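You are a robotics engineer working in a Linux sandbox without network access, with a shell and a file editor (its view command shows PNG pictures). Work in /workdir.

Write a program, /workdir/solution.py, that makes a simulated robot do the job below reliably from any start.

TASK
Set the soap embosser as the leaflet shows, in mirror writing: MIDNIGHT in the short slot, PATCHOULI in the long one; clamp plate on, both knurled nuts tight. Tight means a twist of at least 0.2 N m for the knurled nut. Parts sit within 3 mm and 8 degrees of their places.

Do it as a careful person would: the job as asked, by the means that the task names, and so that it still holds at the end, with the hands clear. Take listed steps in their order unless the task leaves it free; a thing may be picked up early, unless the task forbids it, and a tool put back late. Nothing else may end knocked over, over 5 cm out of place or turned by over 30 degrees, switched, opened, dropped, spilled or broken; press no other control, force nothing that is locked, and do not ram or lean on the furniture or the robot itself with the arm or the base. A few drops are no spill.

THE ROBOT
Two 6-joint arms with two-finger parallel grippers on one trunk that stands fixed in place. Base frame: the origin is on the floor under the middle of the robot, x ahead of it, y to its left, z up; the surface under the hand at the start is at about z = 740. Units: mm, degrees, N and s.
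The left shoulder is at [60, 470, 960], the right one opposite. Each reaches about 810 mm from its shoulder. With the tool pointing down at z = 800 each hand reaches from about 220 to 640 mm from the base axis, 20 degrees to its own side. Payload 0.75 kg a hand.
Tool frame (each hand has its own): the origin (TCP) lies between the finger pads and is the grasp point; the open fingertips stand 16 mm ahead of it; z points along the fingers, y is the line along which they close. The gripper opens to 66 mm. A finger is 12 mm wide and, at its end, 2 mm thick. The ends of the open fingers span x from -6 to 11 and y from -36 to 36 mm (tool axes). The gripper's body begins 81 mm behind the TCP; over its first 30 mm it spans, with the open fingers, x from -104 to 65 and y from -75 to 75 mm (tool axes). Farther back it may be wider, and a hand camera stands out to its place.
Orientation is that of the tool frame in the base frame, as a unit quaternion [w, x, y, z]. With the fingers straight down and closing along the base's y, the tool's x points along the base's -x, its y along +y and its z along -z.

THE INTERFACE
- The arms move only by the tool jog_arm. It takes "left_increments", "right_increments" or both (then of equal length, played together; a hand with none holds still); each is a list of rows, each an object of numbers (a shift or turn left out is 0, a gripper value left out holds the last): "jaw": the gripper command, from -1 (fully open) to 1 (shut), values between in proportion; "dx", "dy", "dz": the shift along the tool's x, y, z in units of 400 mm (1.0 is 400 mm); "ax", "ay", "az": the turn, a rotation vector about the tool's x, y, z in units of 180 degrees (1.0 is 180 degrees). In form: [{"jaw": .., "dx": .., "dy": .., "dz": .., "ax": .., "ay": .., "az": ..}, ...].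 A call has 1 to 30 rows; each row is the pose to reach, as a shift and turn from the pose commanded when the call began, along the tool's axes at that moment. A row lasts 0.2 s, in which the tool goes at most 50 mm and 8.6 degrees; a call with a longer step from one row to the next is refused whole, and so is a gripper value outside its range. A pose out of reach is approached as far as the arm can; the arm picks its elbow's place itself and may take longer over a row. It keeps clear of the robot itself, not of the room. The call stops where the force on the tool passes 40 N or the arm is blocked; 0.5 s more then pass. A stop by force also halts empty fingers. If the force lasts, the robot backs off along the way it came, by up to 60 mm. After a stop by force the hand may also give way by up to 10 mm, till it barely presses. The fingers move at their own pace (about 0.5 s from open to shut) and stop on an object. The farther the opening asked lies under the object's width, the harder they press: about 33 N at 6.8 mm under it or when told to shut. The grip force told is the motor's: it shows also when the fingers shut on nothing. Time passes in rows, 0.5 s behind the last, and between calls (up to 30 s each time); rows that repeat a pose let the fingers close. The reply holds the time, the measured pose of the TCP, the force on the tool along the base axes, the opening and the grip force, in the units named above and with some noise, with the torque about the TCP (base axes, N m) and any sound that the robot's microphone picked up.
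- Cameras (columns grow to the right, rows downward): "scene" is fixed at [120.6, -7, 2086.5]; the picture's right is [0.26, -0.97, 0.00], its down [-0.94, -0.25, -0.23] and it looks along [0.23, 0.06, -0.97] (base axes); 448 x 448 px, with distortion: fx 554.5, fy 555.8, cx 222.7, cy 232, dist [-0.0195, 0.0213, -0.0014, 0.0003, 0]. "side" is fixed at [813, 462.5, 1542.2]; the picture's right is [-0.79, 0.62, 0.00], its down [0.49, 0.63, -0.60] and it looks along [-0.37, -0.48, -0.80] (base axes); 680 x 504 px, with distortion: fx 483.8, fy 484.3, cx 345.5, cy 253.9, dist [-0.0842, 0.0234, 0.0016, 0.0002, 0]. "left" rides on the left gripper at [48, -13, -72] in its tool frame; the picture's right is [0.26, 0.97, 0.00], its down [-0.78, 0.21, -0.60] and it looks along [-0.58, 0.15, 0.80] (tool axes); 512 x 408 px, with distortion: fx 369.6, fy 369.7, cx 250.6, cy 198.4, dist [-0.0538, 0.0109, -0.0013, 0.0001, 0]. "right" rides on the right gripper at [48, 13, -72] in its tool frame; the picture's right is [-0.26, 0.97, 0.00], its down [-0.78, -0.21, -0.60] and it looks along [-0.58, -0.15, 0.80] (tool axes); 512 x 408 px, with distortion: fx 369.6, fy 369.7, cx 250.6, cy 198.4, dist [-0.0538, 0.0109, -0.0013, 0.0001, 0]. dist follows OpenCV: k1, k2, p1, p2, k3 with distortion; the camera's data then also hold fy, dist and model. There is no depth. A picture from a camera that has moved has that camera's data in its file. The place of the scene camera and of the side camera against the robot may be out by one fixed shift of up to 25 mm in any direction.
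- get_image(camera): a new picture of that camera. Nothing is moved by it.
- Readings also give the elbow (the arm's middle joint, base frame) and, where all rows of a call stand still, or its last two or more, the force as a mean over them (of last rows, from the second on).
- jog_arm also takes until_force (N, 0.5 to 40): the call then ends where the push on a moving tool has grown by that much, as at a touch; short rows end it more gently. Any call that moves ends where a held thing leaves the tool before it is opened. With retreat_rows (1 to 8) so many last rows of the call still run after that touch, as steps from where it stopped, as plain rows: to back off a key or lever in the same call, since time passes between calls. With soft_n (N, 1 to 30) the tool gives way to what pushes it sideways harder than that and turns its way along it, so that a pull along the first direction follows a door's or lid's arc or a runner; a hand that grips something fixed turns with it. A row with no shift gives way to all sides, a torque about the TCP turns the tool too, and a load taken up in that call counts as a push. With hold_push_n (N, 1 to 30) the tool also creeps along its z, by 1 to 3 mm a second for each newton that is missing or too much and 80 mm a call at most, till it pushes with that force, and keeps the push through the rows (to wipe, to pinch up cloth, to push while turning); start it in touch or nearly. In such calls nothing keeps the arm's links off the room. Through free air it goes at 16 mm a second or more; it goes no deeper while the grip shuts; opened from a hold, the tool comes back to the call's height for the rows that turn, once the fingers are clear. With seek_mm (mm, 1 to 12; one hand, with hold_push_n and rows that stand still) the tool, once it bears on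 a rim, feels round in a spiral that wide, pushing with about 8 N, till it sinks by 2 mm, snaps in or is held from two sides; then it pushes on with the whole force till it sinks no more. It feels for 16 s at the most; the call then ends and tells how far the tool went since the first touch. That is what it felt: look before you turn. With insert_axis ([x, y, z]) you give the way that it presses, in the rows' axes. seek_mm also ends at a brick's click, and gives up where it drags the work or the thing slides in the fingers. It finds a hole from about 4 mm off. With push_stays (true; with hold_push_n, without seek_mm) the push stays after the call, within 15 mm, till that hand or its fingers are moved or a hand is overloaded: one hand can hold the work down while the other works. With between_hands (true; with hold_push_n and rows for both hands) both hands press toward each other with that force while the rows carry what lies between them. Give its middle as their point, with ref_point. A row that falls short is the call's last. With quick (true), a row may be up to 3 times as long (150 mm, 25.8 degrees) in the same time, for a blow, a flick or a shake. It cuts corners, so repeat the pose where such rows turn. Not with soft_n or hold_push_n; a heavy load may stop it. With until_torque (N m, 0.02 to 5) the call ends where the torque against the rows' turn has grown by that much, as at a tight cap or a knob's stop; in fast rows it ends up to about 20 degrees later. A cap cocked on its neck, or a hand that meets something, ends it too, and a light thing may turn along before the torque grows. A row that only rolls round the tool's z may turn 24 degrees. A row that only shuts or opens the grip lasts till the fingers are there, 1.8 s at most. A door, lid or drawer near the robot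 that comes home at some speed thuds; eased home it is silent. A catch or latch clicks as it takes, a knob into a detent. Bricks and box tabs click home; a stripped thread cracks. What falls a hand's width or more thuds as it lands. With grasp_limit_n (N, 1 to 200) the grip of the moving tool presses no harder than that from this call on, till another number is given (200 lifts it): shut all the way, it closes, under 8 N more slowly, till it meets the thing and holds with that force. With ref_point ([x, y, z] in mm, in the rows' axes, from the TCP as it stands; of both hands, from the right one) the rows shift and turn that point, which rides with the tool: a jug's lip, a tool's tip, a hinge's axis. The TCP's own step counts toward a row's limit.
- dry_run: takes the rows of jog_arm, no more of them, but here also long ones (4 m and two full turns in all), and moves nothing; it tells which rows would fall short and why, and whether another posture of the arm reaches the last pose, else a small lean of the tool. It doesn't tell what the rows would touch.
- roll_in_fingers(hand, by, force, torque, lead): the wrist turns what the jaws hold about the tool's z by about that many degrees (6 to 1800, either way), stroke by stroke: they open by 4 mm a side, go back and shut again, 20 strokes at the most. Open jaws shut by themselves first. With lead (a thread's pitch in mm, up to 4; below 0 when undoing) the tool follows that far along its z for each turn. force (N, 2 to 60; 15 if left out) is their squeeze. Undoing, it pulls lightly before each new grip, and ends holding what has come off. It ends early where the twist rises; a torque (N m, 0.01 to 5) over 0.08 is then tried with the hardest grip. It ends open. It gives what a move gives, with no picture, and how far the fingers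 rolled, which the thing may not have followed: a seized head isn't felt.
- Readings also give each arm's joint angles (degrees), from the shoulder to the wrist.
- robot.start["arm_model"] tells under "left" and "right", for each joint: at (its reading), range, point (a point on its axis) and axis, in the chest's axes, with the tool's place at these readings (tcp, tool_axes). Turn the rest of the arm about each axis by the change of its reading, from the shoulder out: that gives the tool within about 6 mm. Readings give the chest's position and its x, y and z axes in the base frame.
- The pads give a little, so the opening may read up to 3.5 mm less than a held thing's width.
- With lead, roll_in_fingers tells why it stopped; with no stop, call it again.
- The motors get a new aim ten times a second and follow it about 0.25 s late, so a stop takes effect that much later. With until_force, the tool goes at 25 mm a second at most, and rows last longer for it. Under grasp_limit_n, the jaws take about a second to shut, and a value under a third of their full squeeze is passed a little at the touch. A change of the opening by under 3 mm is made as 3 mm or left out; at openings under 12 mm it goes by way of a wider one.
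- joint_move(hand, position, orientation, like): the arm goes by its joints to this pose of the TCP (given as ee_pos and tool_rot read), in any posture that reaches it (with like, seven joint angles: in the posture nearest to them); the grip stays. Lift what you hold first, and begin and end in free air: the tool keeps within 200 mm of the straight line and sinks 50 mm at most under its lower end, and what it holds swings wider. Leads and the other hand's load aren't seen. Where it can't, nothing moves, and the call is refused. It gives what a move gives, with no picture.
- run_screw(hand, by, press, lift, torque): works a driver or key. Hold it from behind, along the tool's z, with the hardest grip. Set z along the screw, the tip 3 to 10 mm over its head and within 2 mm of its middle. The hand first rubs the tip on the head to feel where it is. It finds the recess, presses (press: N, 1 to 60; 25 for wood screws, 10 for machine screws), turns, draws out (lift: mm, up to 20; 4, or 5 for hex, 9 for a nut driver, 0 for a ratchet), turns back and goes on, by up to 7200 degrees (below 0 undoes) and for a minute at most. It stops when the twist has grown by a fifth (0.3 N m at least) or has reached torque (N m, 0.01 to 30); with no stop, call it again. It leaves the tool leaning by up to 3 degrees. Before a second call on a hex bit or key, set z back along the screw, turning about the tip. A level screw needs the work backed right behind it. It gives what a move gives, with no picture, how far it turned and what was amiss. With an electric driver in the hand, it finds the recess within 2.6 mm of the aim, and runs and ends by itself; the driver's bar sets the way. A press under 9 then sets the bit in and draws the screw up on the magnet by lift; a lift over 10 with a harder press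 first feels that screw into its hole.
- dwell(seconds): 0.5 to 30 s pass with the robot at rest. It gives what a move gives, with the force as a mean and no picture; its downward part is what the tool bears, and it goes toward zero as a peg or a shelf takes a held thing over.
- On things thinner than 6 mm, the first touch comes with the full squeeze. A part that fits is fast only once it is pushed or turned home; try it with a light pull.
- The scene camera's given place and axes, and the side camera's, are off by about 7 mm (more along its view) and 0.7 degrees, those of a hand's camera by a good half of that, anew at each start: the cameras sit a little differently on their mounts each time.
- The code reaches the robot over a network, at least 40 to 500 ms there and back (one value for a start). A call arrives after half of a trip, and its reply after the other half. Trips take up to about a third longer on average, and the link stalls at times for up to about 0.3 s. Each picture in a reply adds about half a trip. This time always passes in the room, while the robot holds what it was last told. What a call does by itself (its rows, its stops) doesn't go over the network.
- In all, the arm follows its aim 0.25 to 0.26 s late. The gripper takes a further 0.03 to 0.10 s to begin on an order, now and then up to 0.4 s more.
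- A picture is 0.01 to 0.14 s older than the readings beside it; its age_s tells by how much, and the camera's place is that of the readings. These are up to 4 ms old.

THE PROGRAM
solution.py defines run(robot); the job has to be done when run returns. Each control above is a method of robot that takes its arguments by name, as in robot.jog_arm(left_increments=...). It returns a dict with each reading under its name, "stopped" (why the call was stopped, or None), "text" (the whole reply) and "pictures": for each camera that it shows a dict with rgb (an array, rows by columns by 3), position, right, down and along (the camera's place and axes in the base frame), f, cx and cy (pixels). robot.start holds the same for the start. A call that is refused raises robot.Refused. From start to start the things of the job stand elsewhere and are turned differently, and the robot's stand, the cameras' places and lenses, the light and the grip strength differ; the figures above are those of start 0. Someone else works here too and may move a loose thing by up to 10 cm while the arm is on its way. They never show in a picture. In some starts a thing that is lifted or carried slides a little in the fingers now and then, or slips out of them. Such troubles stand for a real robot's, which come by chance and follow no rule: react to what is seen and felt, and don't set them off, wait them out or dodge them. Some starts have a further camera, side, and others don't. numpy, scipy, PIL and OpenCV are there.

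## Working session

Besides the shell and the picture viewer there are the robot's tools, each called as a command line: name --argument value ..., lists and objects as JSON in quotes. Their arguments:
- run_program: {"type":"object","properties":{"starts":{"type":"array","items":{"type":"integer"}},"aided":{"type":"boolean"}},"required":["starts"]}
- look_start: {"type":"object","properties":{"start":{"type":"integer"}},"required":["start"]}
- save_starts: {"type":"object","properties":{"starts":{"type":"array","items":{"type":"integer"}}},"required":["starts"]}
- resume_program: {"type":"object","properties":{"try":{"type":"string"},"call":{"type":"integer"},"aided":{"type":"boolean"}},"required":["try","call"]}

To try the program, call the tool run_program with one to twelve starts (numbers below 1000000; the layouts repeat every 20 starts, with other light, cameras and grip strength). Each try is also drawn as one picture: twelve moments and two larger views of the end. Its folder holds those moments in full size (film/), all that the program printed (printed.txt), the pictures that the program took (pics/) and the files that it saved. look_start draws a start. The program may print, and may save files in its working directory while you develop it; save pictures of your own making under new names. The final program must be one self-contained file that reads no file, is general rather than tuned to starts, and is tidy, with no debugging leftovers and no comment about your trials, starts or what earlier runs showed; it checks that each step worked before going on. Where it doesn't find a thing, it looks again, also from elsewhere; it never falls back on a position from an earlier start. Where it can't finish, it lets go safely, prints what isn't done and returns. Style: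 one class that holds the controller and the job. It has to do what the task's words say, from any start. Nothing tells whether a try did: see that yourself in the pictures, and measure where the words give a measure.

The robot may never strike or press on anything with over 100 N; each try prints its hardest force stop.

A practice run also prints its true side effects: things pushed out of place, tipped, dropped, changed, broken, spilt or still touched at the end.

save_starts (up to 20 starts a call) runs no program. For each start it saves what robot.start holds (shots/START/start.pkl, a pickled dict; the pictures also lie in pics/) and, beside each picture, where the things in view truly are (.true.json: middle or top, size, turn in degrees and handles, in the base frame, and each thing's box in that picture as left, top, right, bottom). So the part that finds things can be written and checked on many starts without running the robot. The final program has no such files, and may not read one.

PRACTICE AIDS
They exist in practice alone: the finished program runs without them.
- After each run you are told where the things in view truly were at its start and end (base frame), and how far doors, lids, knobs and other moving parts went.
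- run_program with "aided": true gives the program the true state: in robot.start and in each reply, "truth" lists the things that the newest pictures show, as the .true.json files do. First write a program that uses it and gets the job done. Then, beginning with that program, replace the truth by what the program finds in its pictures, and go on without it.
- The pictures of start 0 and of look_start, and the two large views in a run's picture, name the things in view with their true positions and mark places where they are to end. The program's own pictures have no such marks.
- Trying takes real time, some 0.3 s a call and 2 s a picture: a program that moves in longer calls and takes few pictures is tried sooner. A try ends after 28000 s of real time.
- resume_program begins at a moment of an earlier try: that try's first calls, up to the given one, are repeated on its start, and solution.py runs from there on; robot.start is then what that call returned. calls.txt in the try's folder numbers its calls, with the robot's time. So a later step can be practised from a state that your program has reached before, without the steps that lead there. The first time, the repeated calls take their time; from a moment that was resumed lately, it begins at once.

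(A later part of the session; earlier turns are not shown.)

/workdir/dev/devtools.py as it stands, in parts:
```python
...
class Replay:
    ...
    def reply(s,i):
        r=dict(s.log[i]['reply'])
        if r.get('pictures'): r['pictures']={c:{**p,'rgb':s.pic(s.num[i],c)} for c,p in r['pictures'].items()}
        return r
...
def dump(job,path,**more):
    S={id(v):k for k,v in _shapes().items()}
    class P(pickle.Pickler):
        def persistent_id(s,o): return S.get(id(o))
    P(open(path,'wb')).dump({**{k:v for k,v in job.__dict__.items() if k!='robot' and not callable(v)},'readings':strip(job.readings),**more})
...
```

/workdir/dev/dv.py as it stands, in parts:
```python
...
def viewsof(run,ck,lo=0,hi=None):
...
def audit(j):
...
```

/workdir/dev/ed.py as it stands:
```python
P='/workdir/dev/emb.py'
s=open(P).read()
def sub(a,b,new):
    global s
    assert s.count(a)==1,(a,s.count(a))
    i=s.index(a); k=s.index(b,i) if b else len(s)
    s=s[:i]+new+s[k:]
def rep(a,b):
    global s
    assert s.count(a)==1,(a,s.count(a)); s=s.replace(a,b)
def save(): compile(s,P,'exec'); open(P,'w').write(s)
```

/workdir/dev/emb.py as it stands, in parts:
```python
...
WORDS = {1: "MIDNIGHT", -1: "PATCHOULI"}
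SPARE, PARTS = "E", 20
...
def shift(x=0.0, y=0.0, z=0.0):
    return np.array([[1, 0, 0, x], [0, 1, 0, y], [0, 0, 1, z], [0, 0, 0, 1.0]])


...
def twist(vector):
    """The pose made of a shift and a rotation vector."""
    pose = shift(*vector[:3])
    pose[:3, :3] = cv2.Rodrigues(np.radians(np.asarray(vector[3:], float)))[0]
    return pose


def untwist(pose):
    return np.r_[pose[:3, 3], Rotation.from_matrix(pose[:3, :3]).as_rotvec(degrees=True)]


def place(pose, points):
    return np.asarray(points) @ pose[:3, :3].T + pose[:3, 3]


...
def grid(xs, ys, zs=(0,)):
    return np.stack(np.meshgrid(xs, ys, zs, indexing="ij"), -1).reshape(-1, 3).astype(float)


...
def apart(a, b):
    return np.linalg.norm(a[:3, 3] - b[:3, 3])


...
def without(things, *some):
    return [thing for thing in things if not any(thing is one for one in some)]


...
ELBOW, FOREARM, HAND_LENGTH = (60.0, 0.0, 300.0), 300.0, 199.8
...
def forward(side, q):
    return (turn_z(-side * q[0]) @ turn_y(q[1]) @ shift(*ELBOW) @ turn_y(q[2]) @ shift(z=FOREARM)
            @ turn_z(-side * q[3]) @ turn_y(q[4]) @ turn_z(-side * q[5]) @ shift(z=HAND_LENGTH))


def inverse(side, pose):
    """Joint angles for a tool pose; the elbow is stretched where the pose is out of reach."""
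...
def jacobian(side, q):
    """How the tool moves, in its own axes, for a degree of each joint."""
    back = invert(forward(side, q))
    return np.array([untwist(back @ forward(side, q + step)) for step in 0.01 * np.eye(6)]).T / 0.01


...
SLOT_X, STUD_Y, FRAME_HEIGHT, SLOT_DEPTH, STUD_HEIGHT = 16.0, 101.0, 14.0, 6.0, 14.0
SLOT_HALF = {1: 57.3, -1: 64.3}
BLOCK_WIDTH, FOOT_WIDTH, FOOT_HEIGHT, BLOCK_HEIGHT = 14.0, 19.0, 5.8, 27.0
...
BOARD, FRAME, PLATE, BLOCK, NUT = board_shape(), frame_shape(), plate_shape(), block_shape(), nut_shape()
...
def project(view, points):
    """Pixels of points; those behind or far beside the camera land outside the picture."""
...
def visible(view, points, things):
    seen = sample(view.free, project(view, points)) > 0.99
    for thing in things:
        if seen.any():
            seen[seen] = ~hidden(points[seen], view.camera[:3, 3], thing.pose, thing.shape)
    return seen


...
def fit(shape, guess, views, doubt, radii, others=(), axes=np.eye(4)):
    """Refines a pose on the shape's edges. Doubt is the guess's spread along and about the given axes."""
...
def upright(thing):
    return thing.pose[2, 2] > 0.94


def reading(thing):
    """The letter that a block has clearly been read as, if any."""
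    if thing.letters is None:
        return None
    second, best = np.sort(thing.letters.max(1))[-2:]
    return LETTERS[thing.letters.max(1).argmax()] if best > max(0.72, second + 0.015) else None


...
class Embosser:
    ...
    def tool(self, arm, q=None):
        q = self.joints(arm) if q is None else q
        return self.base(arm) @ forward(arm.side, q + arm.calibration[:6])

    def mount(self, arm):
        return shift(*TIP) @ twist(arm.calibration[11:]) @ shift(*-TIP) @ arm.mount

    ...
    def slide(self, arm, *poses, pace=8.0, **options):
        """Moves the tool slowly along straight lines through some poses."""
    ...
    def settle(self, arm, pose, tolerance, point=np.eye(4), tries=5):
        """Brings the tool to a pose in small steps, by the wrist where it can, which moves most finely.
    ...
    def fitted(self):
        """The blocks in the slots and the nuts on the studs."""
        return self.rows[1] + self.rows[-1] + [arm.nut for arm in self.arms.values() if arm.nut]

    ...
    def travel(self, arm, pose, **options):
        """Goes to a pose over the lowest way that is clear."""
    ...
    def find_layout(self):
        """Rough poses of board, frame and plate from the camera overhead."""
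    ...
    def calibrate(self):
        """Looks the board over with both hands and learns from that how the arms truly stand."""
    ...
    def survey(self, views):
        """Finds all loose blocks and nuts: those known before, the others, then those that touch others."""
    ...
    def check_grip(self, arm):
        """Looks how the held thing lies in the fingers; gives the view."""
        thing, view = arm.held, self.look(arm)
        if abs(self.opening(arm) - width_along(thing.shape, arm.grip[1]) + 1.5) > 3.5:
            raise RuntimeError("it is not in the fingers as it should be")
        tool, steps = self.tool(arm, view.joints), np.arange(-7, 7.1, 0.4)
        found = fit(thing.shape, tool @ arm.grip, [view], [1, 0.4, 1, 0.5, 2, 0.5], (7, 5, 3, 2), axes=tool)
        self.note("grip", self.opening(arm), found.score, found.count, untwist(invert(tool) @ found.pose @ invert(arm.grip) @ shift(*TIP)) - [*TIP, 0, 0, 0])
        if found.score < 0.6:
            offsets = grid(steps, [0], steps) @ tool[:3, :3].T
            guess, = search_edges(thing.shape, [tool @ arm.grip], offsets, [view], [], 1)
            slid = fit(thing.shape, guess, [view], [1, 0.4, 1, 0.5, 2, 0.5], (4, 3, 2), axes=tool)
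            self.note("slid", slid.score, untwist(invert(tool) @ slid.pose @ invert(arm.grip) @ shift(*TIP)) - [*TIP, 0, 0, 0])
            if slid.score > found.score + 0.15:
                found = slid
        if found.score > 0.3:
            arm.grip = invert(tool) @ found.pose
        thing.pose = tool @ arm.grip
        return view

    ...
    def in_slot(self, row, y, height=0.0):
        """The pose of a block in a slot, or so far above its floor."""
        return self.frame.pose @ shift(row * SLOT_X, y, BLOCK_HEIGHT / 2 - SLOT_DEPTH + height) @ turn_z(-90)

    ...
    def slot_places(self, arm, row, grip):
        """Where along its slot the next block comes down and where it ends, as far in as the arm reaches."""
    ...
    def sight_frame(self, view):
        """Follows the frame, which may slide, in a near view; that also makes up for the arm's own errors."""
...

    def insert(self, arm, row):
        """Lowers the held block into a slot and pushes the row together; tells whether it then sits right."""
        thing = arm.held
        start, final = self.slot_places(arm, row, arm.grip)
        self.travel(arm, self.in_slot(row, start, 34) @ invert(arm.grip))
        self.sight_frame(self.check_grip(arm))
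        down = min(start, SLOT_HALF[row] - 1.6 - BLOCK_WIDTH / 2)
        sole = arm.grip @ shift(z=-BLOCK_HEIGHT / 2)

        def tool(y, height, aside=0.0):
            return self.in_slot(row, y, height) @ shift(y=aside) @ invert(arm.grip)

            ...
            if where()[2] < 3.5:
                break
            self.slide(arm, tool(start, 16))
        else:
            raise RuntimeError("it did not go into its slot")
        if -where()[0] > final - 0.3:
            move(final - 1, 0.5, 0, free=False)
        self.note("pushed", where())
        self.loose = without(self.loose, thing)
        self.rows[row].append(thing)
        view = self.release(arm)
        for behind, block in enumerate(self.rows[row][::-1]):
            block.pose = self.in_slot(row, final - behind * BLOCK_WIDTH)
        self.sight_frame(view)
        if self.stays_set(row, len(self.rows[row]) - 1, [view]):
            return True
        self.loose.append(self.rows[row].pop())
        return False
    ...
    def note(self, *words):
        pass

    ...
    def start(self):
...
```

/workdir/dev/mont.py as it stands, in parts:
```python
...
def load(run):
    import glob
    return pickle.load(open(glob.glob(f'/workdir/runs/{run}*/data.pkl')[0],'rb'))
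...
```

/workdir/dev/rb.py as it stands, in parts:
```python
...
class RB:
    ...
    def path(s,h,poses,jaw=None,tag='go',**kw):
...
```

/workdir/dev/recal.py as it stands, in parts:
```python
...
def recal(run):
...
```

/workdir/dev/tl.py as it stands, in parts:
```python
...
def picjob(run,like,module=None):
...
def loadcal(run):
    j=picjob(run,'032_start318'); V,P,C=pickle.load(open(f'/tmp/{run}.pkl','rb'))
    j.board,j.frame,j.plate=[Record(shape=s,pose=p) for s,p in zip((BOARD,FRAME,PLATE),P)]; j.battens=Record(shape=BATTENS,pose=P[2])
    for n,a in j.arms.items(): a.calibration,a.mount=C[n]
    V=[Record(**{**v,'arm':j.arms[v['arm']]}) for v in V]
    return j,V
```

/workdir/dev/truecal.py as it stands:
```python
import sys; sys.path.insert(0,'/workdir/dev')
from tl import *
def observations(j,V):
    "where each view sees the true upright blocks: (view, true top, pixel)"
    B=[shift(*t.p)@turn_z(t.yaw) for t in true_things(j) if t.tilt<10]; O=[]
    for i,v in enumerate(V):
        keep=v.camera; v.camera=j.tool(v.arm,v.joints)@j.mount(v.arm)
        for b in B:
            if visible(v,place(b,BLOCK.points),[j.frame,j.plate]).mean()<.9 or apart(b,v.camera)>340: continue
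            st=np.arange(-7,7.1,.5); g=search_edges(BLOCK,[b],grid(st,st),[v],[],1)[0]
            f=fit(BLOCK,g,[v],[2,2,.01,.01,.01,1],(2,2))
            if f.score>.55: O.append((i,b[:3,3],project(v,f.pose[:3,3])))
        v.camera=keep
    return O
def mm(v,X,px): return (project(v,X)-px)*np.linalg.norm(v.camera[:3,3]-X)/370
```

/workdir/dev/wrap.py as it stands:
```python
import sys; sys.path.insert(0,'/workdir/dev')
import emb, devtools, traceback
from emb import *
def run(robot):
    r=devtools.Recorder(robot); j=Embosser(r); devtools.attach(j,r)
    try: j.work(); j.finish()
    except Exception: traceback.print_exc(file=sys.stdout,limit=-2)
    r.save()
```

```bash
cd /workdir; export OMP_NUM_THREADS=1
cat > dev/play.py <<'E'
import sys; sys.path.insert(0,'/workdir/dev')
from truecal import *
def levers(a,q):
    s=jacobian(a.side,q); return -(np.degrees(s[:3].T)+np.cross(s[3:].T,[0,0,-110]))@forward(a.side,q)[2,:3]/100
def data(run,side):
    c=[x for x in cks(run) if x>0][0]; j,V=viewsof(run,c); r=Replay(run); a=j.arms[side]
    V=[v for v in V if 'calibrate' in v.why and 'find_fingers' not in v.why and v.arm is a]
    O=observations(j,V)
    for i,v in enumerate(V):
        for t in (j.frame,j.plate):
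            f=fit(t.shape,t.pose,[v],[3,3,3,1,1,1],(8,5,3,2,2))
            if f.score>.75 and f.count>70:
                O+=[(i,place(t.pose,p),project(v,place(f.pose,p))) for p in grid((-25,25),(-100,-50,0,50,100)) if visible(v,place(t.pose,p[None]),[]).all()]
        l=[l for l in r.log[:v.call] if l['name']=='jog_arm' and side+'_increments' in l['kw']][-1]
        R=[twist(np.array([w[k] for k in ('dx','dy','dz','ax','ay','az')])*[400,400,400,180,180,180]) for w in l['kw'][side+'_increments']]
        end=forward(a.side,v.joints); Q=np.array([inverse(a.side,end@invert(R[-1])@T) for T in R]); s=np.zeros(6)
        for d in np.diff(Q,axis=0): s=np.clip(s+d/.7,-1,1)
        v.way=s; v.lever=levers(a,v.joints); v.reply=l['reply']
    return j,a,V,O
def test(j,a,V,O,F,doubt=.3):
    c0=a.calibration.copy(); F=np.array(F); d=np.r_[j.CALIBRATION_DOUBT,[doubt]*6]
    def err(x):
        a.calibration=x[:17]
        for v,w in zip(V,F): v.camera=j.tool(a,v.joints+w*x[17:])@j.mount(a)
        return np.r_[x/d,np.ravel([mm(V[i],X,px) for i,X,px in O])/.3]
    x=least_squares(err,np.r_[c0,np.zeros(6)],x_scale=d,loss='soft_l1',max_nfev=10).x; e=np.linalg.norm(err(x)[len(d):].reshape(-1,2)*.3,axis=1); a.calibration=c0
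    return x[17:].round(2),round(float(np.sqrt((e**2).mean())),2)
if __name__=='__main__':
    for arg in sys.argv[1:]:
        run,side=arg.split(':'); j,a,V,O=data(run,side)
        print(arg,test(j,a,V,O,[0*v.way for v in V])[1],'ways',*test(j,a,V,O,[v.way for v in V]),'lever',*test(j,a,V,O,[v.lever for v in V],1),flush=True)
E
(python3 dev/play.py 032_start318:left 032_start318:right 023_start9:left 029_start206:left 029_start207:left > o1.txt 2>&1 & python3 dev/play.py 017_start18:left 027_start29:left 027_start21:right 029_start204:left 029_start211:left > o2.txt 2>&1; wait); cat o1.txt o2.txt | cut -c1-200
```

```text
032_start318:left 1.09 ways [-0.03 -0.07 -0.11 -0.05  0.03  0.12] 0.96 lever [-0.   -0.1  -1.43  1.03  2.42  0.  ] 0.78
032_start318:right 0.21 ways [0.   0.01 0.   0.01 0.01 0.01] 0.18 lever [-0.    0.05 -0.08  0.06  0.17  0.  ] 0.2
023_start9:left 1.15 ways [ 0.01 -0.06 -0.12 -0.    0.03 -0.1 ] 1.01 lever [-0.   -0.01 -0.52  0.18  1.26  0.  ] 1.03
029_start206:left 0.26 ways [-0.    0.01 -0.    0.01  0.   -0.  ] 0.28 lever [ 0.    0.01 -0.07 -0.37 -0.34  0.  ] 0.26
029_start207:left 0.19 ways [-0.   -0.   -0.    0.   -0.01  0.01] 0.18 lever [ 0.   -0.01  0.01 -0.03 -0.01  0.  ] 0.19
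017_start18:left 1.43 ways [ 0.    0.06  0.06 -0.03  0.2   0.09] 0.89 lever [ 0.    0.08 -1.24  0.94  1.46  0.  ] 1.04
027_start29:left 0.81 ways [-0.   -0.08 -0.16 -0.   -0.12 -0.12] 0.59 lever [ 0.   -0.03 -0.34  0.18  1.15  0.  ] 0.75
027_start21:right 0.65 ways [-0.01  0.03 -0.02  0.01  0.   -0.02] 0.47 lever [-0.    0.38 -1.23  0.3   1.22  0.  ] 0.49
029_start204:left 0.45 ways [-0.01 -0.05 -0.07 -0.01 -0.02  0.05] 0.42 lever [ 0.   -0.02 -0.17  0.25  0.16  0.  ] 0.4
029_start211:left 0.22 ways [ 0.01 -0.01  0.   -0.01  0.    0.01] 0.2 lever [-0.    0.01 -0.04  0.17  0.1   0.  ] 0.21
```

```bash
cd /workdir; export OMP_NUM_THREADS=1
cat > t.py <<'E'
import sys; sys.path.insert(0,'dev')
from play import *
for run in ('032_start318','017_start18','029_start207'):
    j,a,V,O=data(run,'left'); r=Replay(run)
    print(run,a.calibration[:11].round(1),r.start['chest position'],r.start['chest axes'],r.start['arm_model']['left']['point'][1])
    print(' joints off',np.abs([v.joints-np.delete(r.log[v.call-1]['reply'].get('left_joint angles',v.reply['left_joint angles']),2) for v in V]).max(0).round(2),'third',max(abs(v.reply['left_joint angles'][2]) for v in V))
    P=[r.log[v.call-1]['reply']['pictures']['left'] for v in V]
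    print(' age',[p.get('age_s') for p in P][:8],{k:P[0][k] for k in ('f','fy','cx','cy','dist')})
    print(' moved',np.round([apart(v.arm.shoulder@forward(1,v.joints),shift(*v.reply['left_ee_pos'])) for v in V],1))
    # free intrinsics
    c0=a.calibration.copy(); d=np.r_[j.CALIBRATION_DOUBT,10,10,10,10,.05]; v0=V[0]; f0,c_0,d0=v0.focal.copy(),v0.centre.copy(),np.array(v0.distortion)
    def err(x):
        a.calibration=x[:17]
        for v in V: v.camera=j.tool(a,v.joints)@j.mount(a); v.focal=f0+x[17:19]; v.centre=c_0+x[19:21]; v.distortion=d0+[x[21],0,0,0,0]
        return np.r_[x/d,np.ravel([mm(V[i],X,px) for i,X,px in O])/.3]
    x=least_squares(err,np.r_[c0,np.zeros(5)],x_scale=d,loss='soft_l1',max_nfev=15).x; e=np.linalg.norm(err(x)[len(d):].reshape(-1,2)*.3,axis=1)
    print(' intr',x[17:].round(2),'rms %.2f'%np.sqrt((e**2).mean()),np.round([np.mean([k for k,o in zip(e,O) if o[0]==i] or [0]) for i in range(len(V))],1))
E
python3 t.py
```

```text
032_start318 [ 0.1  0.3 -1.1 -4.   3.  -2.4  1.1 -3.3  0.3  0.7  0.3] [0.0, -0.1, 960.0] [[1.0, 0.0, 0.0], [0.0, 1.0, 0.0], [0.0, 0.0, 1.0]] [60.0, 470.0, 0.0]
 joints off [0.1  0.73 1.4  0.13 0.59 0.26] third 0.0
 age [0.05, 0.036, 0.033, 0.02, 0.023, 0.046, 0.02, 0.022] {'f': 369.6, 'fy': 369.7, 'cx': 250.6, 'cy': 198.4, 'dist': array([-0.05,  0.01, -0.  ,  0.  ,  0.  ])}
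 moved [0.2 0.4 0.2 0.2 1.1 1.1 1.2 0.7 0.8 0.3 0.6 1.1 1.  0.6 0.2 0.3 0.4 0.6 0.5]
 intr [-4.79 -3.7  -1.43 -2.65  0.  ] rms 1.10 [0.7 0.5 0.7 1.  1.2 1.  1.  1.3 0.4 1.6 1.6 1.4 2.5 1.5 1.1 0.6 2.  0.5 1.2]
017_start18 [ 0.3  0.4 -0.6 -4.   2.9 -2.1  1.  -3.1  1.2  0.5 -0.1] [0.1, -0.1, 960.1] [[1.0, 0.0, 0.0], [0.0, 1.0, 0.0], [0.0, 0.0, 1.0]] [60.0, 470.0, 0.0]
 joints off [0.15 0.38 0.82 0.17 0.5  0.14] third 0.0
 age [0.037, 0.054, 0.052, 0.056, 0.053, 0.054, 0.047, 0.029] {'f': 369.6, 'fy': 369.7, 'cx': 250.6, 'cy': 198.4, 'dist': array([-0.05,  0.01, -0.  ,  0.  ,  0.  ])}
 moved [0.9 0.6 0.2 0.9 1.  1.1 1.1 0.9 0.8 1.1 0.9 0.7 0.9 1.  0.9 0.7 0.8 0.6 0.9]
 intr [ 0.04  0.48  0.49 -1.65  0.  ] rms 1.43 [0.8 3.5 0.7 0.5 1.4 0.5 0.4 1.4 0.4 0.3 1.4 0.4 0.4 1.  1.  0.6 1.2 0.5 1.1]
029_start207 [-1.4  0.   0.2  2.4  1.1 -1.2  1.1  1.5  0.9 -0.1 -0.1] [-0.0, -0.0, 960.1] [[1.0, 0.0004, 0.0], [-0.0004, 1.0, 0.0], [0.0, 0.0, 1.0]] [60.0, 470.0, 0.0]
 joints off [0.09 0.61 0.96 0.12 0.41 0.13] third 0.0
 age [0.03, 0.014, 0.041, 0.022, 0.023, 0.027, 0.019, 0.027] {'f': 369.6, 'fy': 369.7, 'cx': 250.6, 'cy': 198.4, 'dist': array([-0.05,  0.01, -0.  ,  0.  ,  0.  ])}
 moved [0.7 0.5 0.7 0.9 1.3 1.2 1.3 1.3 1.  1.1 1.  0.9 0.8 1.2 0.9 0.8 0.6 0.8]
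 intr [ 0.25  0.67 -0.84 -0.56 -0.  ] rms 0.18 [0.2 0.1 0.1 0.1 0.2 0.1 0.1 0.2 0.2 0.1 0.2 0.2 0.1 0.2 0.2 0.2 0.3 0.3]
```

```bash
cd /workdir; export OMP_NUM_THREADS=1
cat > t.py <<'E'
import sys; sys.path.insert(0,'dev')
from play import *
for run in sys.argv[1:]:
    j,a,V,O=data(run,'left'); n=len(V)
    for v in V:
        R=forward(1,v.joints)[:3,:3]; J=jacobian(1,v.joints)
        v.tau=np.degrees(J[:3]).T@(R.T@v.reply['left_contact_force'])/1000+J[3:].T@(R.T@v.reply['left_wrist_torque'])
    T=np.array([v.tau for v in V]); print(run,'tau sd',T.std(0).round(2),'tau',*test(j,a,V,O,T/T.std(0)),'sign',*test(j,a,V,O,np.sign(T-T.mean(0))))
    d=np.r_[j.CALIBRATION_DOUBT,[.3]*6*n]; c0=a.calibration.copy()
    I=np.array([o[0] for o in O]); X=np.array([o[1] for o in O]); P=np.array([o[2] for o in O])
    def err(x):
        a.calibration=x[:17]; out=[x[:17]/d[:17],np.sign(x[17:])*(np.sqrt(np.abs(x[17:])+.01)-.1)*4]
        for i,(v,w) in enumerate(zip(V,x[17:].reshape(n,6))):
            v.camera=j.tool(a,v.joints+w)@j.mount(a)
            if (I==i).any(): out.append(((project(v,X[I==i])-P[I==i])*.7/.3).ravel())
        return np.concatenate(out)
    x=least_squares(err,np.r_[c0,np.zeros(6*n)],x_scale=d,max_nfev=40).x
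    print(x[:17].round(1),np.sqrt((err(x)[len(d):]**2).mean())*.3)
    for i,(v,w) in enumerate(zip(V,x[17:].reshape(n,6))):
        if (I==i).sum()>4: print(' '.join('%4d'%k for k in v.joints),'|',' '.join('%3d'%round(10*k) for k in w),'|',''.join('-0+'[int(round(k))+1] for k in v.way))
E
(python3 t.py 032_start318 > o1.txt 2>&1 & python3 t.py 017_start18 > o2.txt 2>&1; wait); cat o1.txt o2.txt | cut -c1-200
```

```text
032_start318 tau sd [0.39 0.85 1.92 0.1  1.6  0.06] tau [-0.05 -0.02 -0.11 -0.05  0.26 -0.12] 0.89 sign [-0.02 -0.04 -0.08 -0.03  0.22 -0.14] 0.98
[ 0.8  0.7 -0.5 -4.4  2.8 -1.7  5.2 -1.7  1.2  0.1 -0.1  0.   0.   0.   0.3  0.1  0. ] 0.1364143668410916
  53   51   37    0  101    2 |   0   0   0   0   0   0 | 0+--++
  56   56   28    7   94   52 |   0   0   0   0   1   2 | ++-+-+
  56   57   27    7   95   53 |   0   0   1   0   1   2 | ++-0++
  62   33   76   -3   59   46 |  -1   1   0   0   0  -2 | +-+---
  55   55   29  -20   93  -85 |  -1   0   0   3   2  -1 | -+--+-
  41   47   47    4   81  -82 |   0   0  -1   0  -1   0 | --++-+
  41   46   47    4   81  -82 |   0   0  -1   0  -1   0 | --++-+
  32   57   29   -2   97  -44 |   0   0   0   2   3   1 | -+--++
  37   40   61  -11   94  -36 |   1   0   0   0  -1   0 | +-+--+
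  59   25   88  -11   83  -32 |   0   1   1  -1   0  -1 | +-+---
  44   22   92  -15   78  -44 |   0   0   0   0   0  -1 | --+---
  50   18   99    0   83   -7 |   0   0   0   0   0   0 | ++-+++
  56   45   51   21   98   45 |  -1   0  -1   0   0   0 | ++-+++
  31   27   84   28   75   63 |   0   0   0   0   0   0 | +-++--
017_start18 tau sd [0.24 0.67 1.36 0.09 1.09 0.07] tau [ 0.01  0.01 -0.09 -0.04  0.23 -0.2 ] 0.87 sign [-0.02  0.01 -0.13 -0.02  0.29 -0.19] 1.12
[ 0.7  0.3 -0.4 -4.3  2.8 -1.7  2.7 -2.6  1.   0.3  0.2 -0.1 -0.1 -0.   0.1 -0.2  0.1] 0.1386711729021342
  53   49   41    0   98    2 |   0   1  -1   0  -1   0 | ----0-
  54   57   25    9  102   35 |   0   0   2   0   2   5 | ++-+++
  57   51   37    7   90   51 |  -1   1   0   0  -1   0 | +-+--+
  62   30   84   -4   55   47 |  -2   1   0   0   0  -2 | +-+---
  52   55   28   -6  102  -44 |   0   0   0   1   3   0 | -+--+-
  42   47   47    4   80  -82 |   0   0   0   0   0   0 | --++--
  42   47   47    4   80  -82 |   0   0   0   0   0   0 | --++--
  32   51   42   -2   90  -44 |   1   0  -1   0   0   1 | ++-+-+
  33   56   35    4   84  -48 |   0  -1   0   0   0   1 | ++-+--
  36   37   68  -11   90  -36 |   1   0   0   0   0   0 | +-+---
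  44   20   96  -15   75  -45 |   1   0   1   0   0  -1 | --+---
  51   16  103    0   81   -6 |   0   1   0   0   0   0 | +-0+++
  32   27   85   28   73   64 |  -1   0   0  -1  -1   0 | +-++-+
```

```bash
cd /workdir; export OMP_NUM_THREADS=1; sed -n 106,130p dev/emb.py
cat > t.py <<'E'
import sys; sys.path.insert(0,'dev')
from play import *
for run in sys.argv[1:]:
    c=[x for x in cks(run) if x>0][0]; r=Replay(run); print(run)
    for l in r.log[:45]:
        if l['name']=='jog_arm' and 'left_increments' in l['kw']:
            p=l['reply']; q=np.delete(p['left_joint angles'],2)
            if q[2]<50: print(q.round(),p['left_contact_force'],p['left_wrist_torque'],p['left_elbow'],p['stopped'] or '')
E
python3 t.py 032_start318 029_start207 | cut -c1-150
```

```text
def inverse(side, pose):
    """Joint angles for a tool pose; the elbow is stretched where the pose is out of reach."""
    wrist = pose[:3, 3] - HAND_LENGTH * pose[:3, 2]
    upper, crank = np.hypot(ELBOW[0], ELBOW[2]), np.arctan2(ELBOW[0], ELBOW[2])
    bend = np.arccos(np.clip((wrist @ wrist - upper ** 2 - FOREARM ** 2) / (2 * upper * FOREARM), -1, 1))
    lean = np.arctan2(np.hypot(*wrist[:2]), wrist[2])
    lean -= np.arctan2(FOREARM * np.sin(bend), upper + FOREARM * np.cos(bend))
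    rest = (turn_z(heading(wrist)) @ turn_y(np.degrees(lean + bend))).T @ pose
    return np.array([-side * heading(wrist), np.degrees(lean - crank), np.degrees(bend + crank),
                     -side * heading(rest[:, 2]), np.degrees(np.arccos(np.clip(rest[2, 2], -1, 1))),
                     -side * heading([-rest[2, 0], rest[2, 1]])])


def jacobian(side, q):
    """How the tool moves, in its own axes, for a degree of each joint."""
    back = invert(forward(side, q))
    return np.array([untwist(back @ forward(side, q + step)) for step in 0.01 * np.eye(6)]).T / 0.01


def leeway(q):
    """How many degrees the joints are from their nearest limit."""
    return min((q - JOINT_LOW).min(), (JOINT_HIGH - q).min())


# Shapes: the edges that a camera can find and the convex solids that hide things or are in the way.
032_start318
[ 53.  51.  39.   1. 100.   2.] [-5.6, 7.3, 0.0] [-0.01, 0.0, -0.07] [222.1, 254.1, 1104.1] 
[ 53.  52.  37.   0. 101.   2.] [-6.5, 9.5, -2.1] [-0.06, 0.01, -0.03] [224.1, 251.1, 1097.0] 
[56. 56. 29.  8. 94. 52.] [-5.3, 9.2, -1.5] [-0.03, -0.09, -0.08] [215.8, 234.1, 1077.0] 
[57. 57. 28.  8. 95. 53.] [-4.5, 7.7, -0.6] [-0.05, -0.05, -0.02] [215.0, 231.9, 1074.3] 
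[ 56.  56.  28. -21.  94. -86.] [-5.5, 7.9, -2.0] [-0.07, 0.03, 0.04] [218.9, 235.9, 1076.0] 
[ 42.  48.  47.   4.  82. -82.] [7.6, -6.6, 0.8] [0.06, 0.0, -0.09] [255.0, 294.9, 1118.8] 
[ 32.  58.  28.  -3.  98. -45.] [3.9, -2.4, 1.6] [-0.01, 0.08, -0.06] [302.0, 318.1, 1069.0] 
[ 29.  52.  40.   1. 100. -12.] [-8.4, 4.5, -0.4] [-0.03, -0.03, -0.02] [298.1, 339.0, 1100.0] 
[31. 58. 28. 14. 95. 67.] [-10.0, 6.4, -1.3] [-0.03, -0.07, -0.05] [305.2, 324.0, 1070.0] 
029_start207
[ 56.  50.  41.   1. 104.   3.] [-3.1, 4.4, -0.5] [0.06, 0.02, -0.04] [208.0, 245.9, 1106.8] 
[ 56.  50.  42.   1. 104.   3.] [5.4, -8.4, 1.7] [0.04, 0.0, 0.02] [209.0, 248.0, 1109.1] 
[58. 55. 31.  9. 98. 66.] [-5.1, 9.5, -1.4] [0.08, -0.01, -0.07] [207.9, 232.1, 1081.9] 
[61. 49. 43.  1. 89. 69.] [6.4, -9.0, -0.2] [0.06, 0.06, -0.04] [188.1, 237.1, 1111.1] 
[ 59.  56.  30. -24. 107. -57.] [-6.0, 8.6, -1.2] [-0.13, -0.02, 0.05] [204.0, 228.1, 1080.0] 
[ 41.  58.  27. -17. 108. -44.] [-8.0, 5.9, -1.1] [-0.09, -0.04, 0.04] [276.9, 283.1, 1066.1] 
```

```bash
cd /workdir; cat > t.py <<'E'
import glob,re,numpy as np,os
allz=[]
for f in sorted(glob.glob('runs/02[3-9]*/notes.txt')+glob.glob('runs/03*/notes.txt')):
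    t=open(f).read(); z=[float(m.split()[2]) for m in re.findall(r' down \[(.*?)\]',t)]
    if len(z)<10: continue
    allz+=z; z=np.array(z); ok=z[z<3.5]
    print(f[5:8]+'/'+f.split('start')[1].split('/')[0],len(z),'in %.1f..%.1f'%(ok.min(),ok.max()),'rim',z[z>=3.5].tolist(),end=' | ')
print(); print(np.histogram(allz,np.arange(-1,9,.5))[0])
E
python3 t.py; grep -E " (frame|down|pushed|over|sits|grip) " runs/032_start318/notes.txt | sed -n '5,11p;36,44p' | cut -c1-120; sed -n 1636,1646p dev/emb.py
```

```text
023/14 20 in -0.5..2.8 rim [3.8, 4.7, 6.6] | 023/16 21 in -0.4..1.1 rim [10.5, 10.5, 6.2, 5.9] | 023/17 19 in -0.2..2.2 rim [10.2, 5.3] | 023/2 19 in -0.2..2.8 rim [6.5, 8.6] | 023/3 23 in 0.0..3.0 rim [4.2, 3.8, 11.1, 10.2, 9.5, 6.7] | 023/9 19 in 0.3..3.1 rim [3.5, 6.4] | 024/26 17 in -0.2..2.3 rim [] | 024/27 18 in -0.5..2.8 rim [7.4] | 024/29 18 in -0.1..3.0 rim [4.4] | 024/31 20 in 0.0..2.9 rim [5.0, 4.0, 3.9] | 024/33 19 in -0.2..2.1 rim [3.9, 4.2] | 024/35 17 in -0.2..2.5 rim [] | 024/39 17 in 0.3..2.7 rim [6.4, 3.7, 5.2, 3.5, 4.1] | 027/21 20 in -0.2..3.1 rim [4.4, 5.9, 4.7] | 027/29 22 in -0.4..2.8 rim [4.7, 4.8, 5.9, 9.8, 5.9] | 027/33 19 in -0.1..3.2 rim [6.9, 6.5] | 027/39 19 in -0.0..2.5 rim [6.2, 6.0] | 029/200 21 in -0.4..3.3 rim [4.2, 8.8, 9.7, 7.9] | 029/202 19 in -0.1..3.0 rim [10.5, 7.4] | 029/204 19 in -0.8..3.0 rim [5.4, 10.3] | 029/205 21 in 0.1..3.1 rim [3.7, 3.6, 3.5, 5.6, 5.8] | 029/206 16 in -0.1..2.0 rim [] | 029/207 20 in -0.0..3.4 rim [3.6, 9.4, 5.8] | 029/208 20 in -0.4..2.6 rim [6.1, 9.3, 9.9] | 029/210 21 in -0.2..2.6 rim [3.7, 3.5, 8.2, 6.2] | 029/211 22 in -0.3..3.3 rim [4.6, 3.8, 4.9, 9.4, 5.2] | 029/215 19 in -0.7..2.2 rim [11.1, 5.7] | 032/318 20 in -0.5..2.6 rim [3.9, 4.7, 8.9] | 
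[  2  35  85 116  81  53  51  31  15  15   7   7   5   8   7   5   2   1
   1]
130 frame 0.86 69 [-1.0 0.3 -0.3 -0.0 0.0 -0.3] [0.1 1.0 0.2 0.2 0.3 0.2]
139 over -33.30 -33.30 [34.5 0.2 11.8 0.2 -0.4 -0.1]
140 down [35.8 1.3 3.9 0.5 -0.7 -0.1]
147 over -33.30 -33.30 [34.7 -1.6 9.9 -0.1 0.4 -0.2]
148 down [31.4 -0.0 -0.3 -0.3 0.4 0.2]
149 pushed [32.5 0.0 -0.0 -0.5 0.6 0.2]
153 frame 0.89 85 [0.0 0.2 0.6 -0.0 -0.1 0.3] [0.1 0.6 0.2 0.2 0.3 0.1]
320 grip 13.00 0.53 25 [-0.0 -0.0 0.0 0.0 -0.3 -0.0]
320 frame 0.94 76 [-0.0 0.5 -0.4 0.1 0.1 -0.2] [0.1 0.5 0.2 0.2 0.3 0.2]
327 over -16.43 -21.30 [16.6 1.0 11.9 0.4 -0.2 0.1]
328 down [17.8 0.6 2.6 0.6 -0.6 -0.1]
329 pushed [22.0 -0.0 0.4 0.4 -0.5 -0.0]
333 frame 0.92 96 [0.0 -0.4 0.3 -0.1 -0.1 0.2] [0.1 0.6 0.2 0.2 0.3 0.1]
333 sits D 0.71 43 0.92 0.92 0.09 [-0.0 -0.3 -0.1 0.0 -0.1 -0.3]
342 grip 13.00 0.70 28 [-0.1 0.0 0.2 -0.0 -0.0 -0.1]
344 grip 13.00 0.61 28 [-0.1 0.0 0.1 -0.0 0.3 -0.1]
        if self.stays_set(row, len(self.rows[row]) - 1, [view]):
            return True
        self.loose.append(self.rows[row].pop())
        return False

    def next_block(self, letter):
        """The handiest block with this letter, or else one whose letter has not been seen yet."""
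        blocks = [thing for thing in self.loose if thing.shape is BLOCK]
        for thing in blocks:
            if not reading(thing) and upright(thing) and letter not in map(reading, blocks):
                vars(thing).update(vars(self.inspect(thing, [])))
```

```bash
cd /workdir; export OMP_NUM_THREADS=1; sed -n 437,476p dev/emb.py
cat > dev/cache.py <<'E'
import sys; sys.path.insert(0,'/workdir/dev')
from truecal import *
import copy
def cached(run):
    "job, calibration views (raw) and true observations"
    if run.startswith('031'):
        j,V=loadcal(run)
        for v in V: v.camera=j.tool(v.arm,v.joints)@j.mount(v.arm)
    else:
        c=[x for x in cks(run) if x>0][0]; j,V=viewsof(run,c); V=[v for v in V if 'calibrate' in v.why and 'find_fingers' not in v.why]
        for a in j.arms.values(): a.nut=None
    j.loose=[]; j.close_views=lambda *a,**k:(j.__dict__.__setitem__('inspected',j.inspected+1),[])[1]; j.inspected=0; j.note=lambda *a:None
    f=f'/tmp/obs_{run}.pkl'
    if not os.path.exists(f): pickle.dump(observations(j,V),open(f,'wb'))
    return j,V,pickle.load(open(f,'rb'))
def errs(V,O):
    e=[np.linalg.norm(mm(V[i],X,px)) for i,X,px in O]; return '%.1f/%.1f/%.1f'%tuple(np.percentile(e,[50,90,98]))
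E
cat > t.py <<'E'
import sys; sys.path.insert(0,'dev')
from cache import *
def align(self,view,doubt,search):
    things, points, tangents = [self.board, self.frame, self.plate], [], []
    wrist = view.camera @ invert(self.mount(view.arm)) @ shift(z=-HAND_LENGTH)
    for thing in things:
        seen = visible(view, place(thing.pose, thing.shape.points), things + self.fitted())
        local = invert(wrist) @ thing.pose
        points.append(place(local, thing.shape.points[seen])); tangents.append(thing.shape.tangents[seen] @ local[:3, :3].T)
    scene = Record(points=np.vstack(points), tangents=np.vstack(tangents), solids=[])
    if len(scene.points) < 15: return True
    found = max((fit(scene, wrist, [view], doubt, radii) for radii in ((12, 9, 6, 4, 3, 2), (6, 4, 3, 2), (3, 2))), key=lambda found: found.score)
    view.camera = wrist @ invert(found.pose) @ view.camera
for run in sys.argv[1:]:
    j,V,O=cached(run); raw=[v.camera for v in V]; print(run,errs(V,O),end=' ')
    for d in ([1,1,1,.3,.3,.3],[1,1,1,.6,.6,.6],[.5,.5,.5,.3,.3,.3],[2,2,2,.6,.6,.6]):
        for v,c in zip(V,raw): v.camera=c; align(j,v,d,0)
        print('|',errs(V,O),end=' ')
    print(flush=True)
E
(python3 t.py 031_start318 017_start18 027_start29 029_start207 > o1.txt 2>&1 & python3 t.py 032_start318 023_start9 027_start21 029_start204 > o2.txt 2>&1; wait); cat o1.txt o2.txt | cut -c1-200
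```

```text
def edge_field(view):
    """How strong an edge each pixel lies on, as a vector of twice the edge's angle."""
    if view.field is None:
        smooth = cv2.GaussianBlur(view.image, (0, 0), 0.8)
        dx, dy = cv2.Sobel(smooth, -1, 1, 0, scale=0.25), cv2.Sobel(smooth, -1, 0, 1, scale=0.25)
        field = np.dstack([(dx * dx - dy * dy).sum(2), (2 * dx * dy).sum(2)])
        power = np.linalg.norm(field, axis=2) + 1e-6
        contrast = np.sqrt(power) / (np.linalg.norm(smooth, axis=2) + 25)
        strength = contrast ** 2 / (contrast ** 2 + 0.12 ** 2)
        view.field = cv2.GaussianBlur(field * (view.free * strength / power)[..., None], (0, 0), 0.8)
    return view.field


def search_edges(shape, poses, offsets, views, others, keep):
    """Tries each pose at each offset and gives the few whose edges agree best with the pictures."""
    results = []
    for pose in poses:
        points, tangents = place(pose, shape.points), shape.tangents @ pose[:3, :3].T
        total, count = np.zeros(len(offsets)), 10
        for view in views:
            seen = visible(view, points, [Record(pose=pose, shape=shape), *others])
            if seen.any():
                pixels, normals, _ = edge_pixels(view, points[seen], tangents[seen])
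                moves = project(view, pose[:3, 3] + offsets) - project(view, pose[:3, 3])
                nx, ny = normals.T
                field = sample(edge_field(view), pixels + moves[:, None]).reshape(len(offsets), -1)
                total += field @ np.c_[nx * nx - ny * ny, 2 * nx * ny].ravel()
                count += len(pixels)
        for other in others:
            total[distance(place(pose, shape.core) + offsets[:, None], other).min(1) < 3] = -count
        results.append((total.max() / count, shift(*offsets[total.argmax()]) @ pose))
    chosen = []
    for _, pose in sorted(results, key=lambda result: -result[0]):
        gaps = [untwist(invert(other) @ pose) for other in chosen]
        if all(np.linalg.norm(gap[:3]) > 3 or np.linalg.norm(gap[3:]) > 18 for gap in gaps):
            chosen.append(pose)
        if len(chosen) == keep:
            break
    return chosen

031_start318 0.8/4.1/4.9 | 0.3/2.4/4.3 | 0.3/1.3/3.0 | 0.3/2.6/4.1 | 0.3/0.8/3.0 
017_start18 0.6/1.9/4.2 | 0.3/0.7/1.0 | 0.3/0.8/1.0 | 0.4/0.8/1.4 | 0.3/0.6/0.9 
027_start29 0.7/1.6/2.0 | 0.4/0.8/1.0 | 0.4/0.7/1.0 | 0.4/0.8/1.0 | 0.4/0.7/1.0 
029_start207 0.3/0.6/0.7 | 0.3/0.5/0.7 | 0.3/0.5/0.7 | 0.3/0.6/0.7 | 0.3/0.6/0.7 
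032_start318 0.8/3.3/4.2 | 0.3/1.6/3.8 | 0.3/1.1/2.2 | 0.3/1.9/3.7 | 0.3/0.7/1.5 
023_start9 0.6/4.4/5.4 | 0.5/0.9/2.1 | 0.4/0.8/2.2 | 0.5/1.0/2.1 | 0.5/0.7/2.2 
027_start21 0.6/1.5/2.4 | 0.4/0.8/2.3 | 0.4/0.8/2.3 | 0.4/0.8/2.4 | 0.4/0.9/2.0 
029_start204 0.5/1.0/1.4 | 0.3/0.7/0.9 | 0.3/0.6/0.9 | 0.3/0.7/0.9 | 0.3/0.6/1.0 
```

```bash
cd /workdir; export OMP_NUM_THREADS=1
cat > e.py <<'E'
import sys; sys.path.insert(0,'dev')
from ed import rep,sub,save
rep('fit(scene, wrist, [view], [1, 1, 1, 0.3, 0.3, 0.3], radii)','fit(scene, wrist, [view], [2, 2, 2, 0.7, 0.7, 0.7], radii)')
rep('''        for _ in range(2):
            for view in views:
                self.align(view)''','''        for _ in range(3):
            for view in views:
                self.align(view)''')
save()
E
python3 e.py
cat > t.py <<'E'
import sys; sys.path.insert(0,'dev')
from cache import *
import recal
for run in sys.argv[1:]:
    if run.startswith('031'):
        j=picjob(run,'032_start318'); j.note=lambda *a:None; j.find_layout(); V=j.calibrate()
    else: j,V=recal.recal(run)
    j.inspected=0; j.close_views=lambda *a,**k:(j.__dict__.__setitem__('inspected',j.inspected+1),[])[1]
    O=observations(j,V); al=[v.camera for v in V]; e=errs(V,O)
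    for v in V: v.camera=j.tool(v.arm,v.joints)@j.mount(v.arm)
    print(run,len(V),errs(V,O),e,end=' ')
    for v,c in zip(V,al): v.camera=c
    j.survey(V); print(len(j.loose),'insp',j.inspected,audit(j),np.round(np.sort([t.merit for t in j.loose]),2)[:4],flush=True)
E
(python3 t.py 031_start318 017_start18 027_start29 029_start207 032_start302 > o1.txt 2>&1 & python3 t.py 032_start318 023_start9 027_start21 029_start204 029_start206 > o2.txt 2>&1; wait); cat o1.txt o2.txt | cut -c1-200
```

```text
031_start318 32 0.8/3.1/3.7 0.3/0.7/1.5 20 insp 5 | + nut.83 nut.81 E.71 I.70 L.67 [0.6  0.63 0.64 0.67]
017_start18 32 0.6/1.9/4.3 0.3/0.6/1.0 20 insp 1 | + nut.82 nut.78 I.72 L.67 E.67 [0.58 0.65 0.67 0.67]
027_start29 32 0.7/1.5/1.9 0.4/0.8/1.0 20 insp 0 | + nut.89 E.69 nut.65 L.58 I.59 [0.58 0.59 0.6  0.61]
029_start207 31 0.3/0.6/0.7 0.3/0.6/0.6 20 insp 1 | + nut.82 nut.77 I.70 L.69 E.67 [0.56 0.59 0.61 0.63]
032_start302 33 0.3/0.5/0.7 0.3/0.6/0.8 20 insp 0 | + nut.85 nut.77 I.73 E.72 L.58 [0.57 0.58 0.6  0.62]
032_start318 32 0.8/2.9/3.8 0.3/0.7/2.2 20 insp 5 | + nut.84 nut.82 E.73 I.70 L.66 [0.57 0.62 0.62 0.62]
023_start9 31 0.7/4.3/5.4 0.5/0.8/2.2 20 insp 3 | + nut.85 E.70 nut.69 I.61 L.55 [0.55 0.58 0.58 0.58]
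027_start21 31 0.4/1.3/1.9 0.3/1.2/2.6 20 insp 2 | + nut.84 nut.80 ~.67 E.58 ~.55 [0.42 0.51 0.55 0.57]
029_start204 32 0.4/1.0/1.4 0.3/0.8/1.1 20 insp 1 | + nut.83 nut.77 E.68 I.65 L.64 [0.57 0.61 0.62 0.63]
029_start206 33 0.5/1.1/1.7 0.5/0.9/1.0 20 insp 1 | + nut.86 nut.80 L.74 I.73 E.67 [0.52 0.57 0.62 0.64]
```

```bash
cd /workdir; cmp solution.py dev/final.py && echo "solution = last final build"; diff dev/emb_031.py dev/emb.py | grep -c '^[<>]'; grep -n "check_grip\|sight_frame" dev/emb.py | cut -c1-120; cat dev/ed.py
```

```text
solution = last final build
17
1388:        self.check_grip(arm)
1391:    def check_grip(self, arm):
1423:        self.check_grip(arm)
1551:    def sight_frame(self, view):
1595:        self.sight_frame(self.check_grip(arm))
1635:        self.sight_frame(view)
1701:        self.check_grip(arm)
1715:            self.check_grip(arm)
1759:                self.sight_frame(self.look(grasp.arm))
1831:        view = self.check_grip(arm)
1849:        self.sight_stud(arm, self.check_grip(arm))
P='/workdir/dev/emb.py'
s=open(P).read()
def sub(a,b,new):
    global s
    assert s.count(a)==1,(a,s.count(a))
    i=s.index(a); k=s.index(b,i) if b else len(s)
    s=s[:i]+new+s[k:]
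def rep(a,b):
    global s
    assert s.count(a)==1,(a,s.count(a)); s=s.replace(a,b)
def save(): compile(s,P,'exec'); open(P,'w').write(s)
```

```bash
cd /workdir; export OMP_NUM_THREADS=1
cat > e.py <<'E'
import sys; sys.path.insert(0,'dev')
from ed import rep,sub,save
rep('''    def check_grip(self, arm):''','''    def check_grip(self, arm, others=()):''')
rep('''[1, 0.4, 1, 0.5, 2, 0.5], (7, 5, 3, 2), axes=tool)
        self.note("grip"''','''[1, 0.4, 1, 0.5, 2, 0.5], (7, 5, 3, 2), others, tool)
        self.note("grip"''')
rep('''slid = fit(thing.shape, guess, [view], [1, 0.4, 1, 0.5, 2, 0.5], (4, 3, 2), axes=tool)''',
    '''slid = fit(thing.shape, guess, [view], [1, 0.4, 1, 0.5, 2, 0.5], (4, 3, 2), others, tool)''')
sub('''    def insert(self, arm, row):''','''        self.loose = without(self.loose, thing)
        self.rows[row].append(thing)''','''    def seen_down(self, arm):
        """Whether the held block may be let go: a look doesn't show its sole to have stayed on a slot's rim."""
        block = arm.held
        view = self.check_grip(arm, [self.frame] + self.fitted())
        frame = fit(FRAME, self.frame.pose, [view], (2, 1.5, 2, 0.2, 0.3, 1), (8, 5, 3, 2), self.fitted() + [block])
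        sole = invert(frame.pose) @ block.pose @ shift(z=-BLOCK_HEIGHT / 2)
        self.note("seen", frame.score, frame.count, sole[:3, 3], frame.spread[:3], untwist(invert(self.frame.pose) @ frame.pose))
        return frame.score < 0.6 or sole[2, 3] < -SLOT_DEPTH / 2

    def insert(self, arm, row):
        """Lowers the held block into a slot and pushes the row together; tells whether it then sits right."""
        thing = arm.held
        start, final = self.slot_places(arm, row, arm.grip)
        down = min(start, SLOT_HALF[row] - 1.6 - BLOCK_WIDTH / 2)

        def tool(y, height, aside=0.0):
            return self.in_slot(row, y, height) @ shift(y=aside) @ invert(arm.grip)

        def sole():
            return arm.grip @ shift(z=-BLOCK_HEIGHT / 2)

        def where():
            return untwist(invert(self.in_slot(row, 0, -BLOCK_HEIGHT / 2)) @ self.tool(arm) @ sole())

        def move(y, height, aside, **options):
            x, v, z = where()[:3]
            way = self.in_slot(row, 0)[:3, :3] @ [-y - x, 0 if aside is None else aside - v, height - z]
            self.slide(arm, shift(*way) @ self.tool(arm), pace=3, **options)

        self.travel(arm, tool(start, 34))
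        for aside in (0, 0, 1, -1, 2, -2):
            self.sight_frame(self.check_grip(arm))
            self.slide(arm, tool(start, 30))
            self.settle(arm, tool(start, 30), [1.2, 1.2, 4, 2, 2, 1.5], sole(), 2)
            self.slide(arm, tool(start, 9.5, aside))
            self.note("near", where())
            self.settle(arm, tool(start, 9.5, aside), [1, 0.45, 1.2, 1.5, 1.5, 1.2], sole())
            self.note("over", start, final, where())
            if down < start - 1:
                move(down, 9, aside, free=False)
                self.note("beside", where())
            move(down, 0.5, None, free=False)
            self.note("down", where())
            if where()[2] < 3.5:
                if -where()[0] > final - 0.3:
                    move(final - 1, 0.5, 0, free=False)
                self.note("pushed", where())
                if self.seen_down(arm):
                    break
            self.slide(arm, tool(start, 16), tool(start, 34))
        else:
            raise RuntimeError("it did not go into its slot")
''')
rep('''        """The handiest block with this letter, or else one whose letter has not been seen yet."""
        blocks = [thing for thing in self.loose if thing.shape is BLOCK]
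        for thing in blocks:
            if not reading(thing) and upright(thing) and letter not in map(reading, blocks):
''','''        """The handiest block with this letter, or else one whose letter has not been seen yet.

        Where it is missing, standing blocks that are unread or seem one too many are read from nearer."""
        blocks = [thing for thing in self.loose if thing.shape is BLOCK]
        unset = "".join(word[len(self.rows[row]):] for row, word in WORDS.items())
        surplus = Counter(map(reading, blocks)) - Counter(unset + SPARE)
        for thing in blocks:
            if surplus[reading(thing)] and upright(thing) and letter not in map(reading, blocks):
''')
save()
E
python3 e.py && cp dev/wrap.py solution.py && cp dev/emb.py dev/emb_033.py
```

```text
(no output)
```

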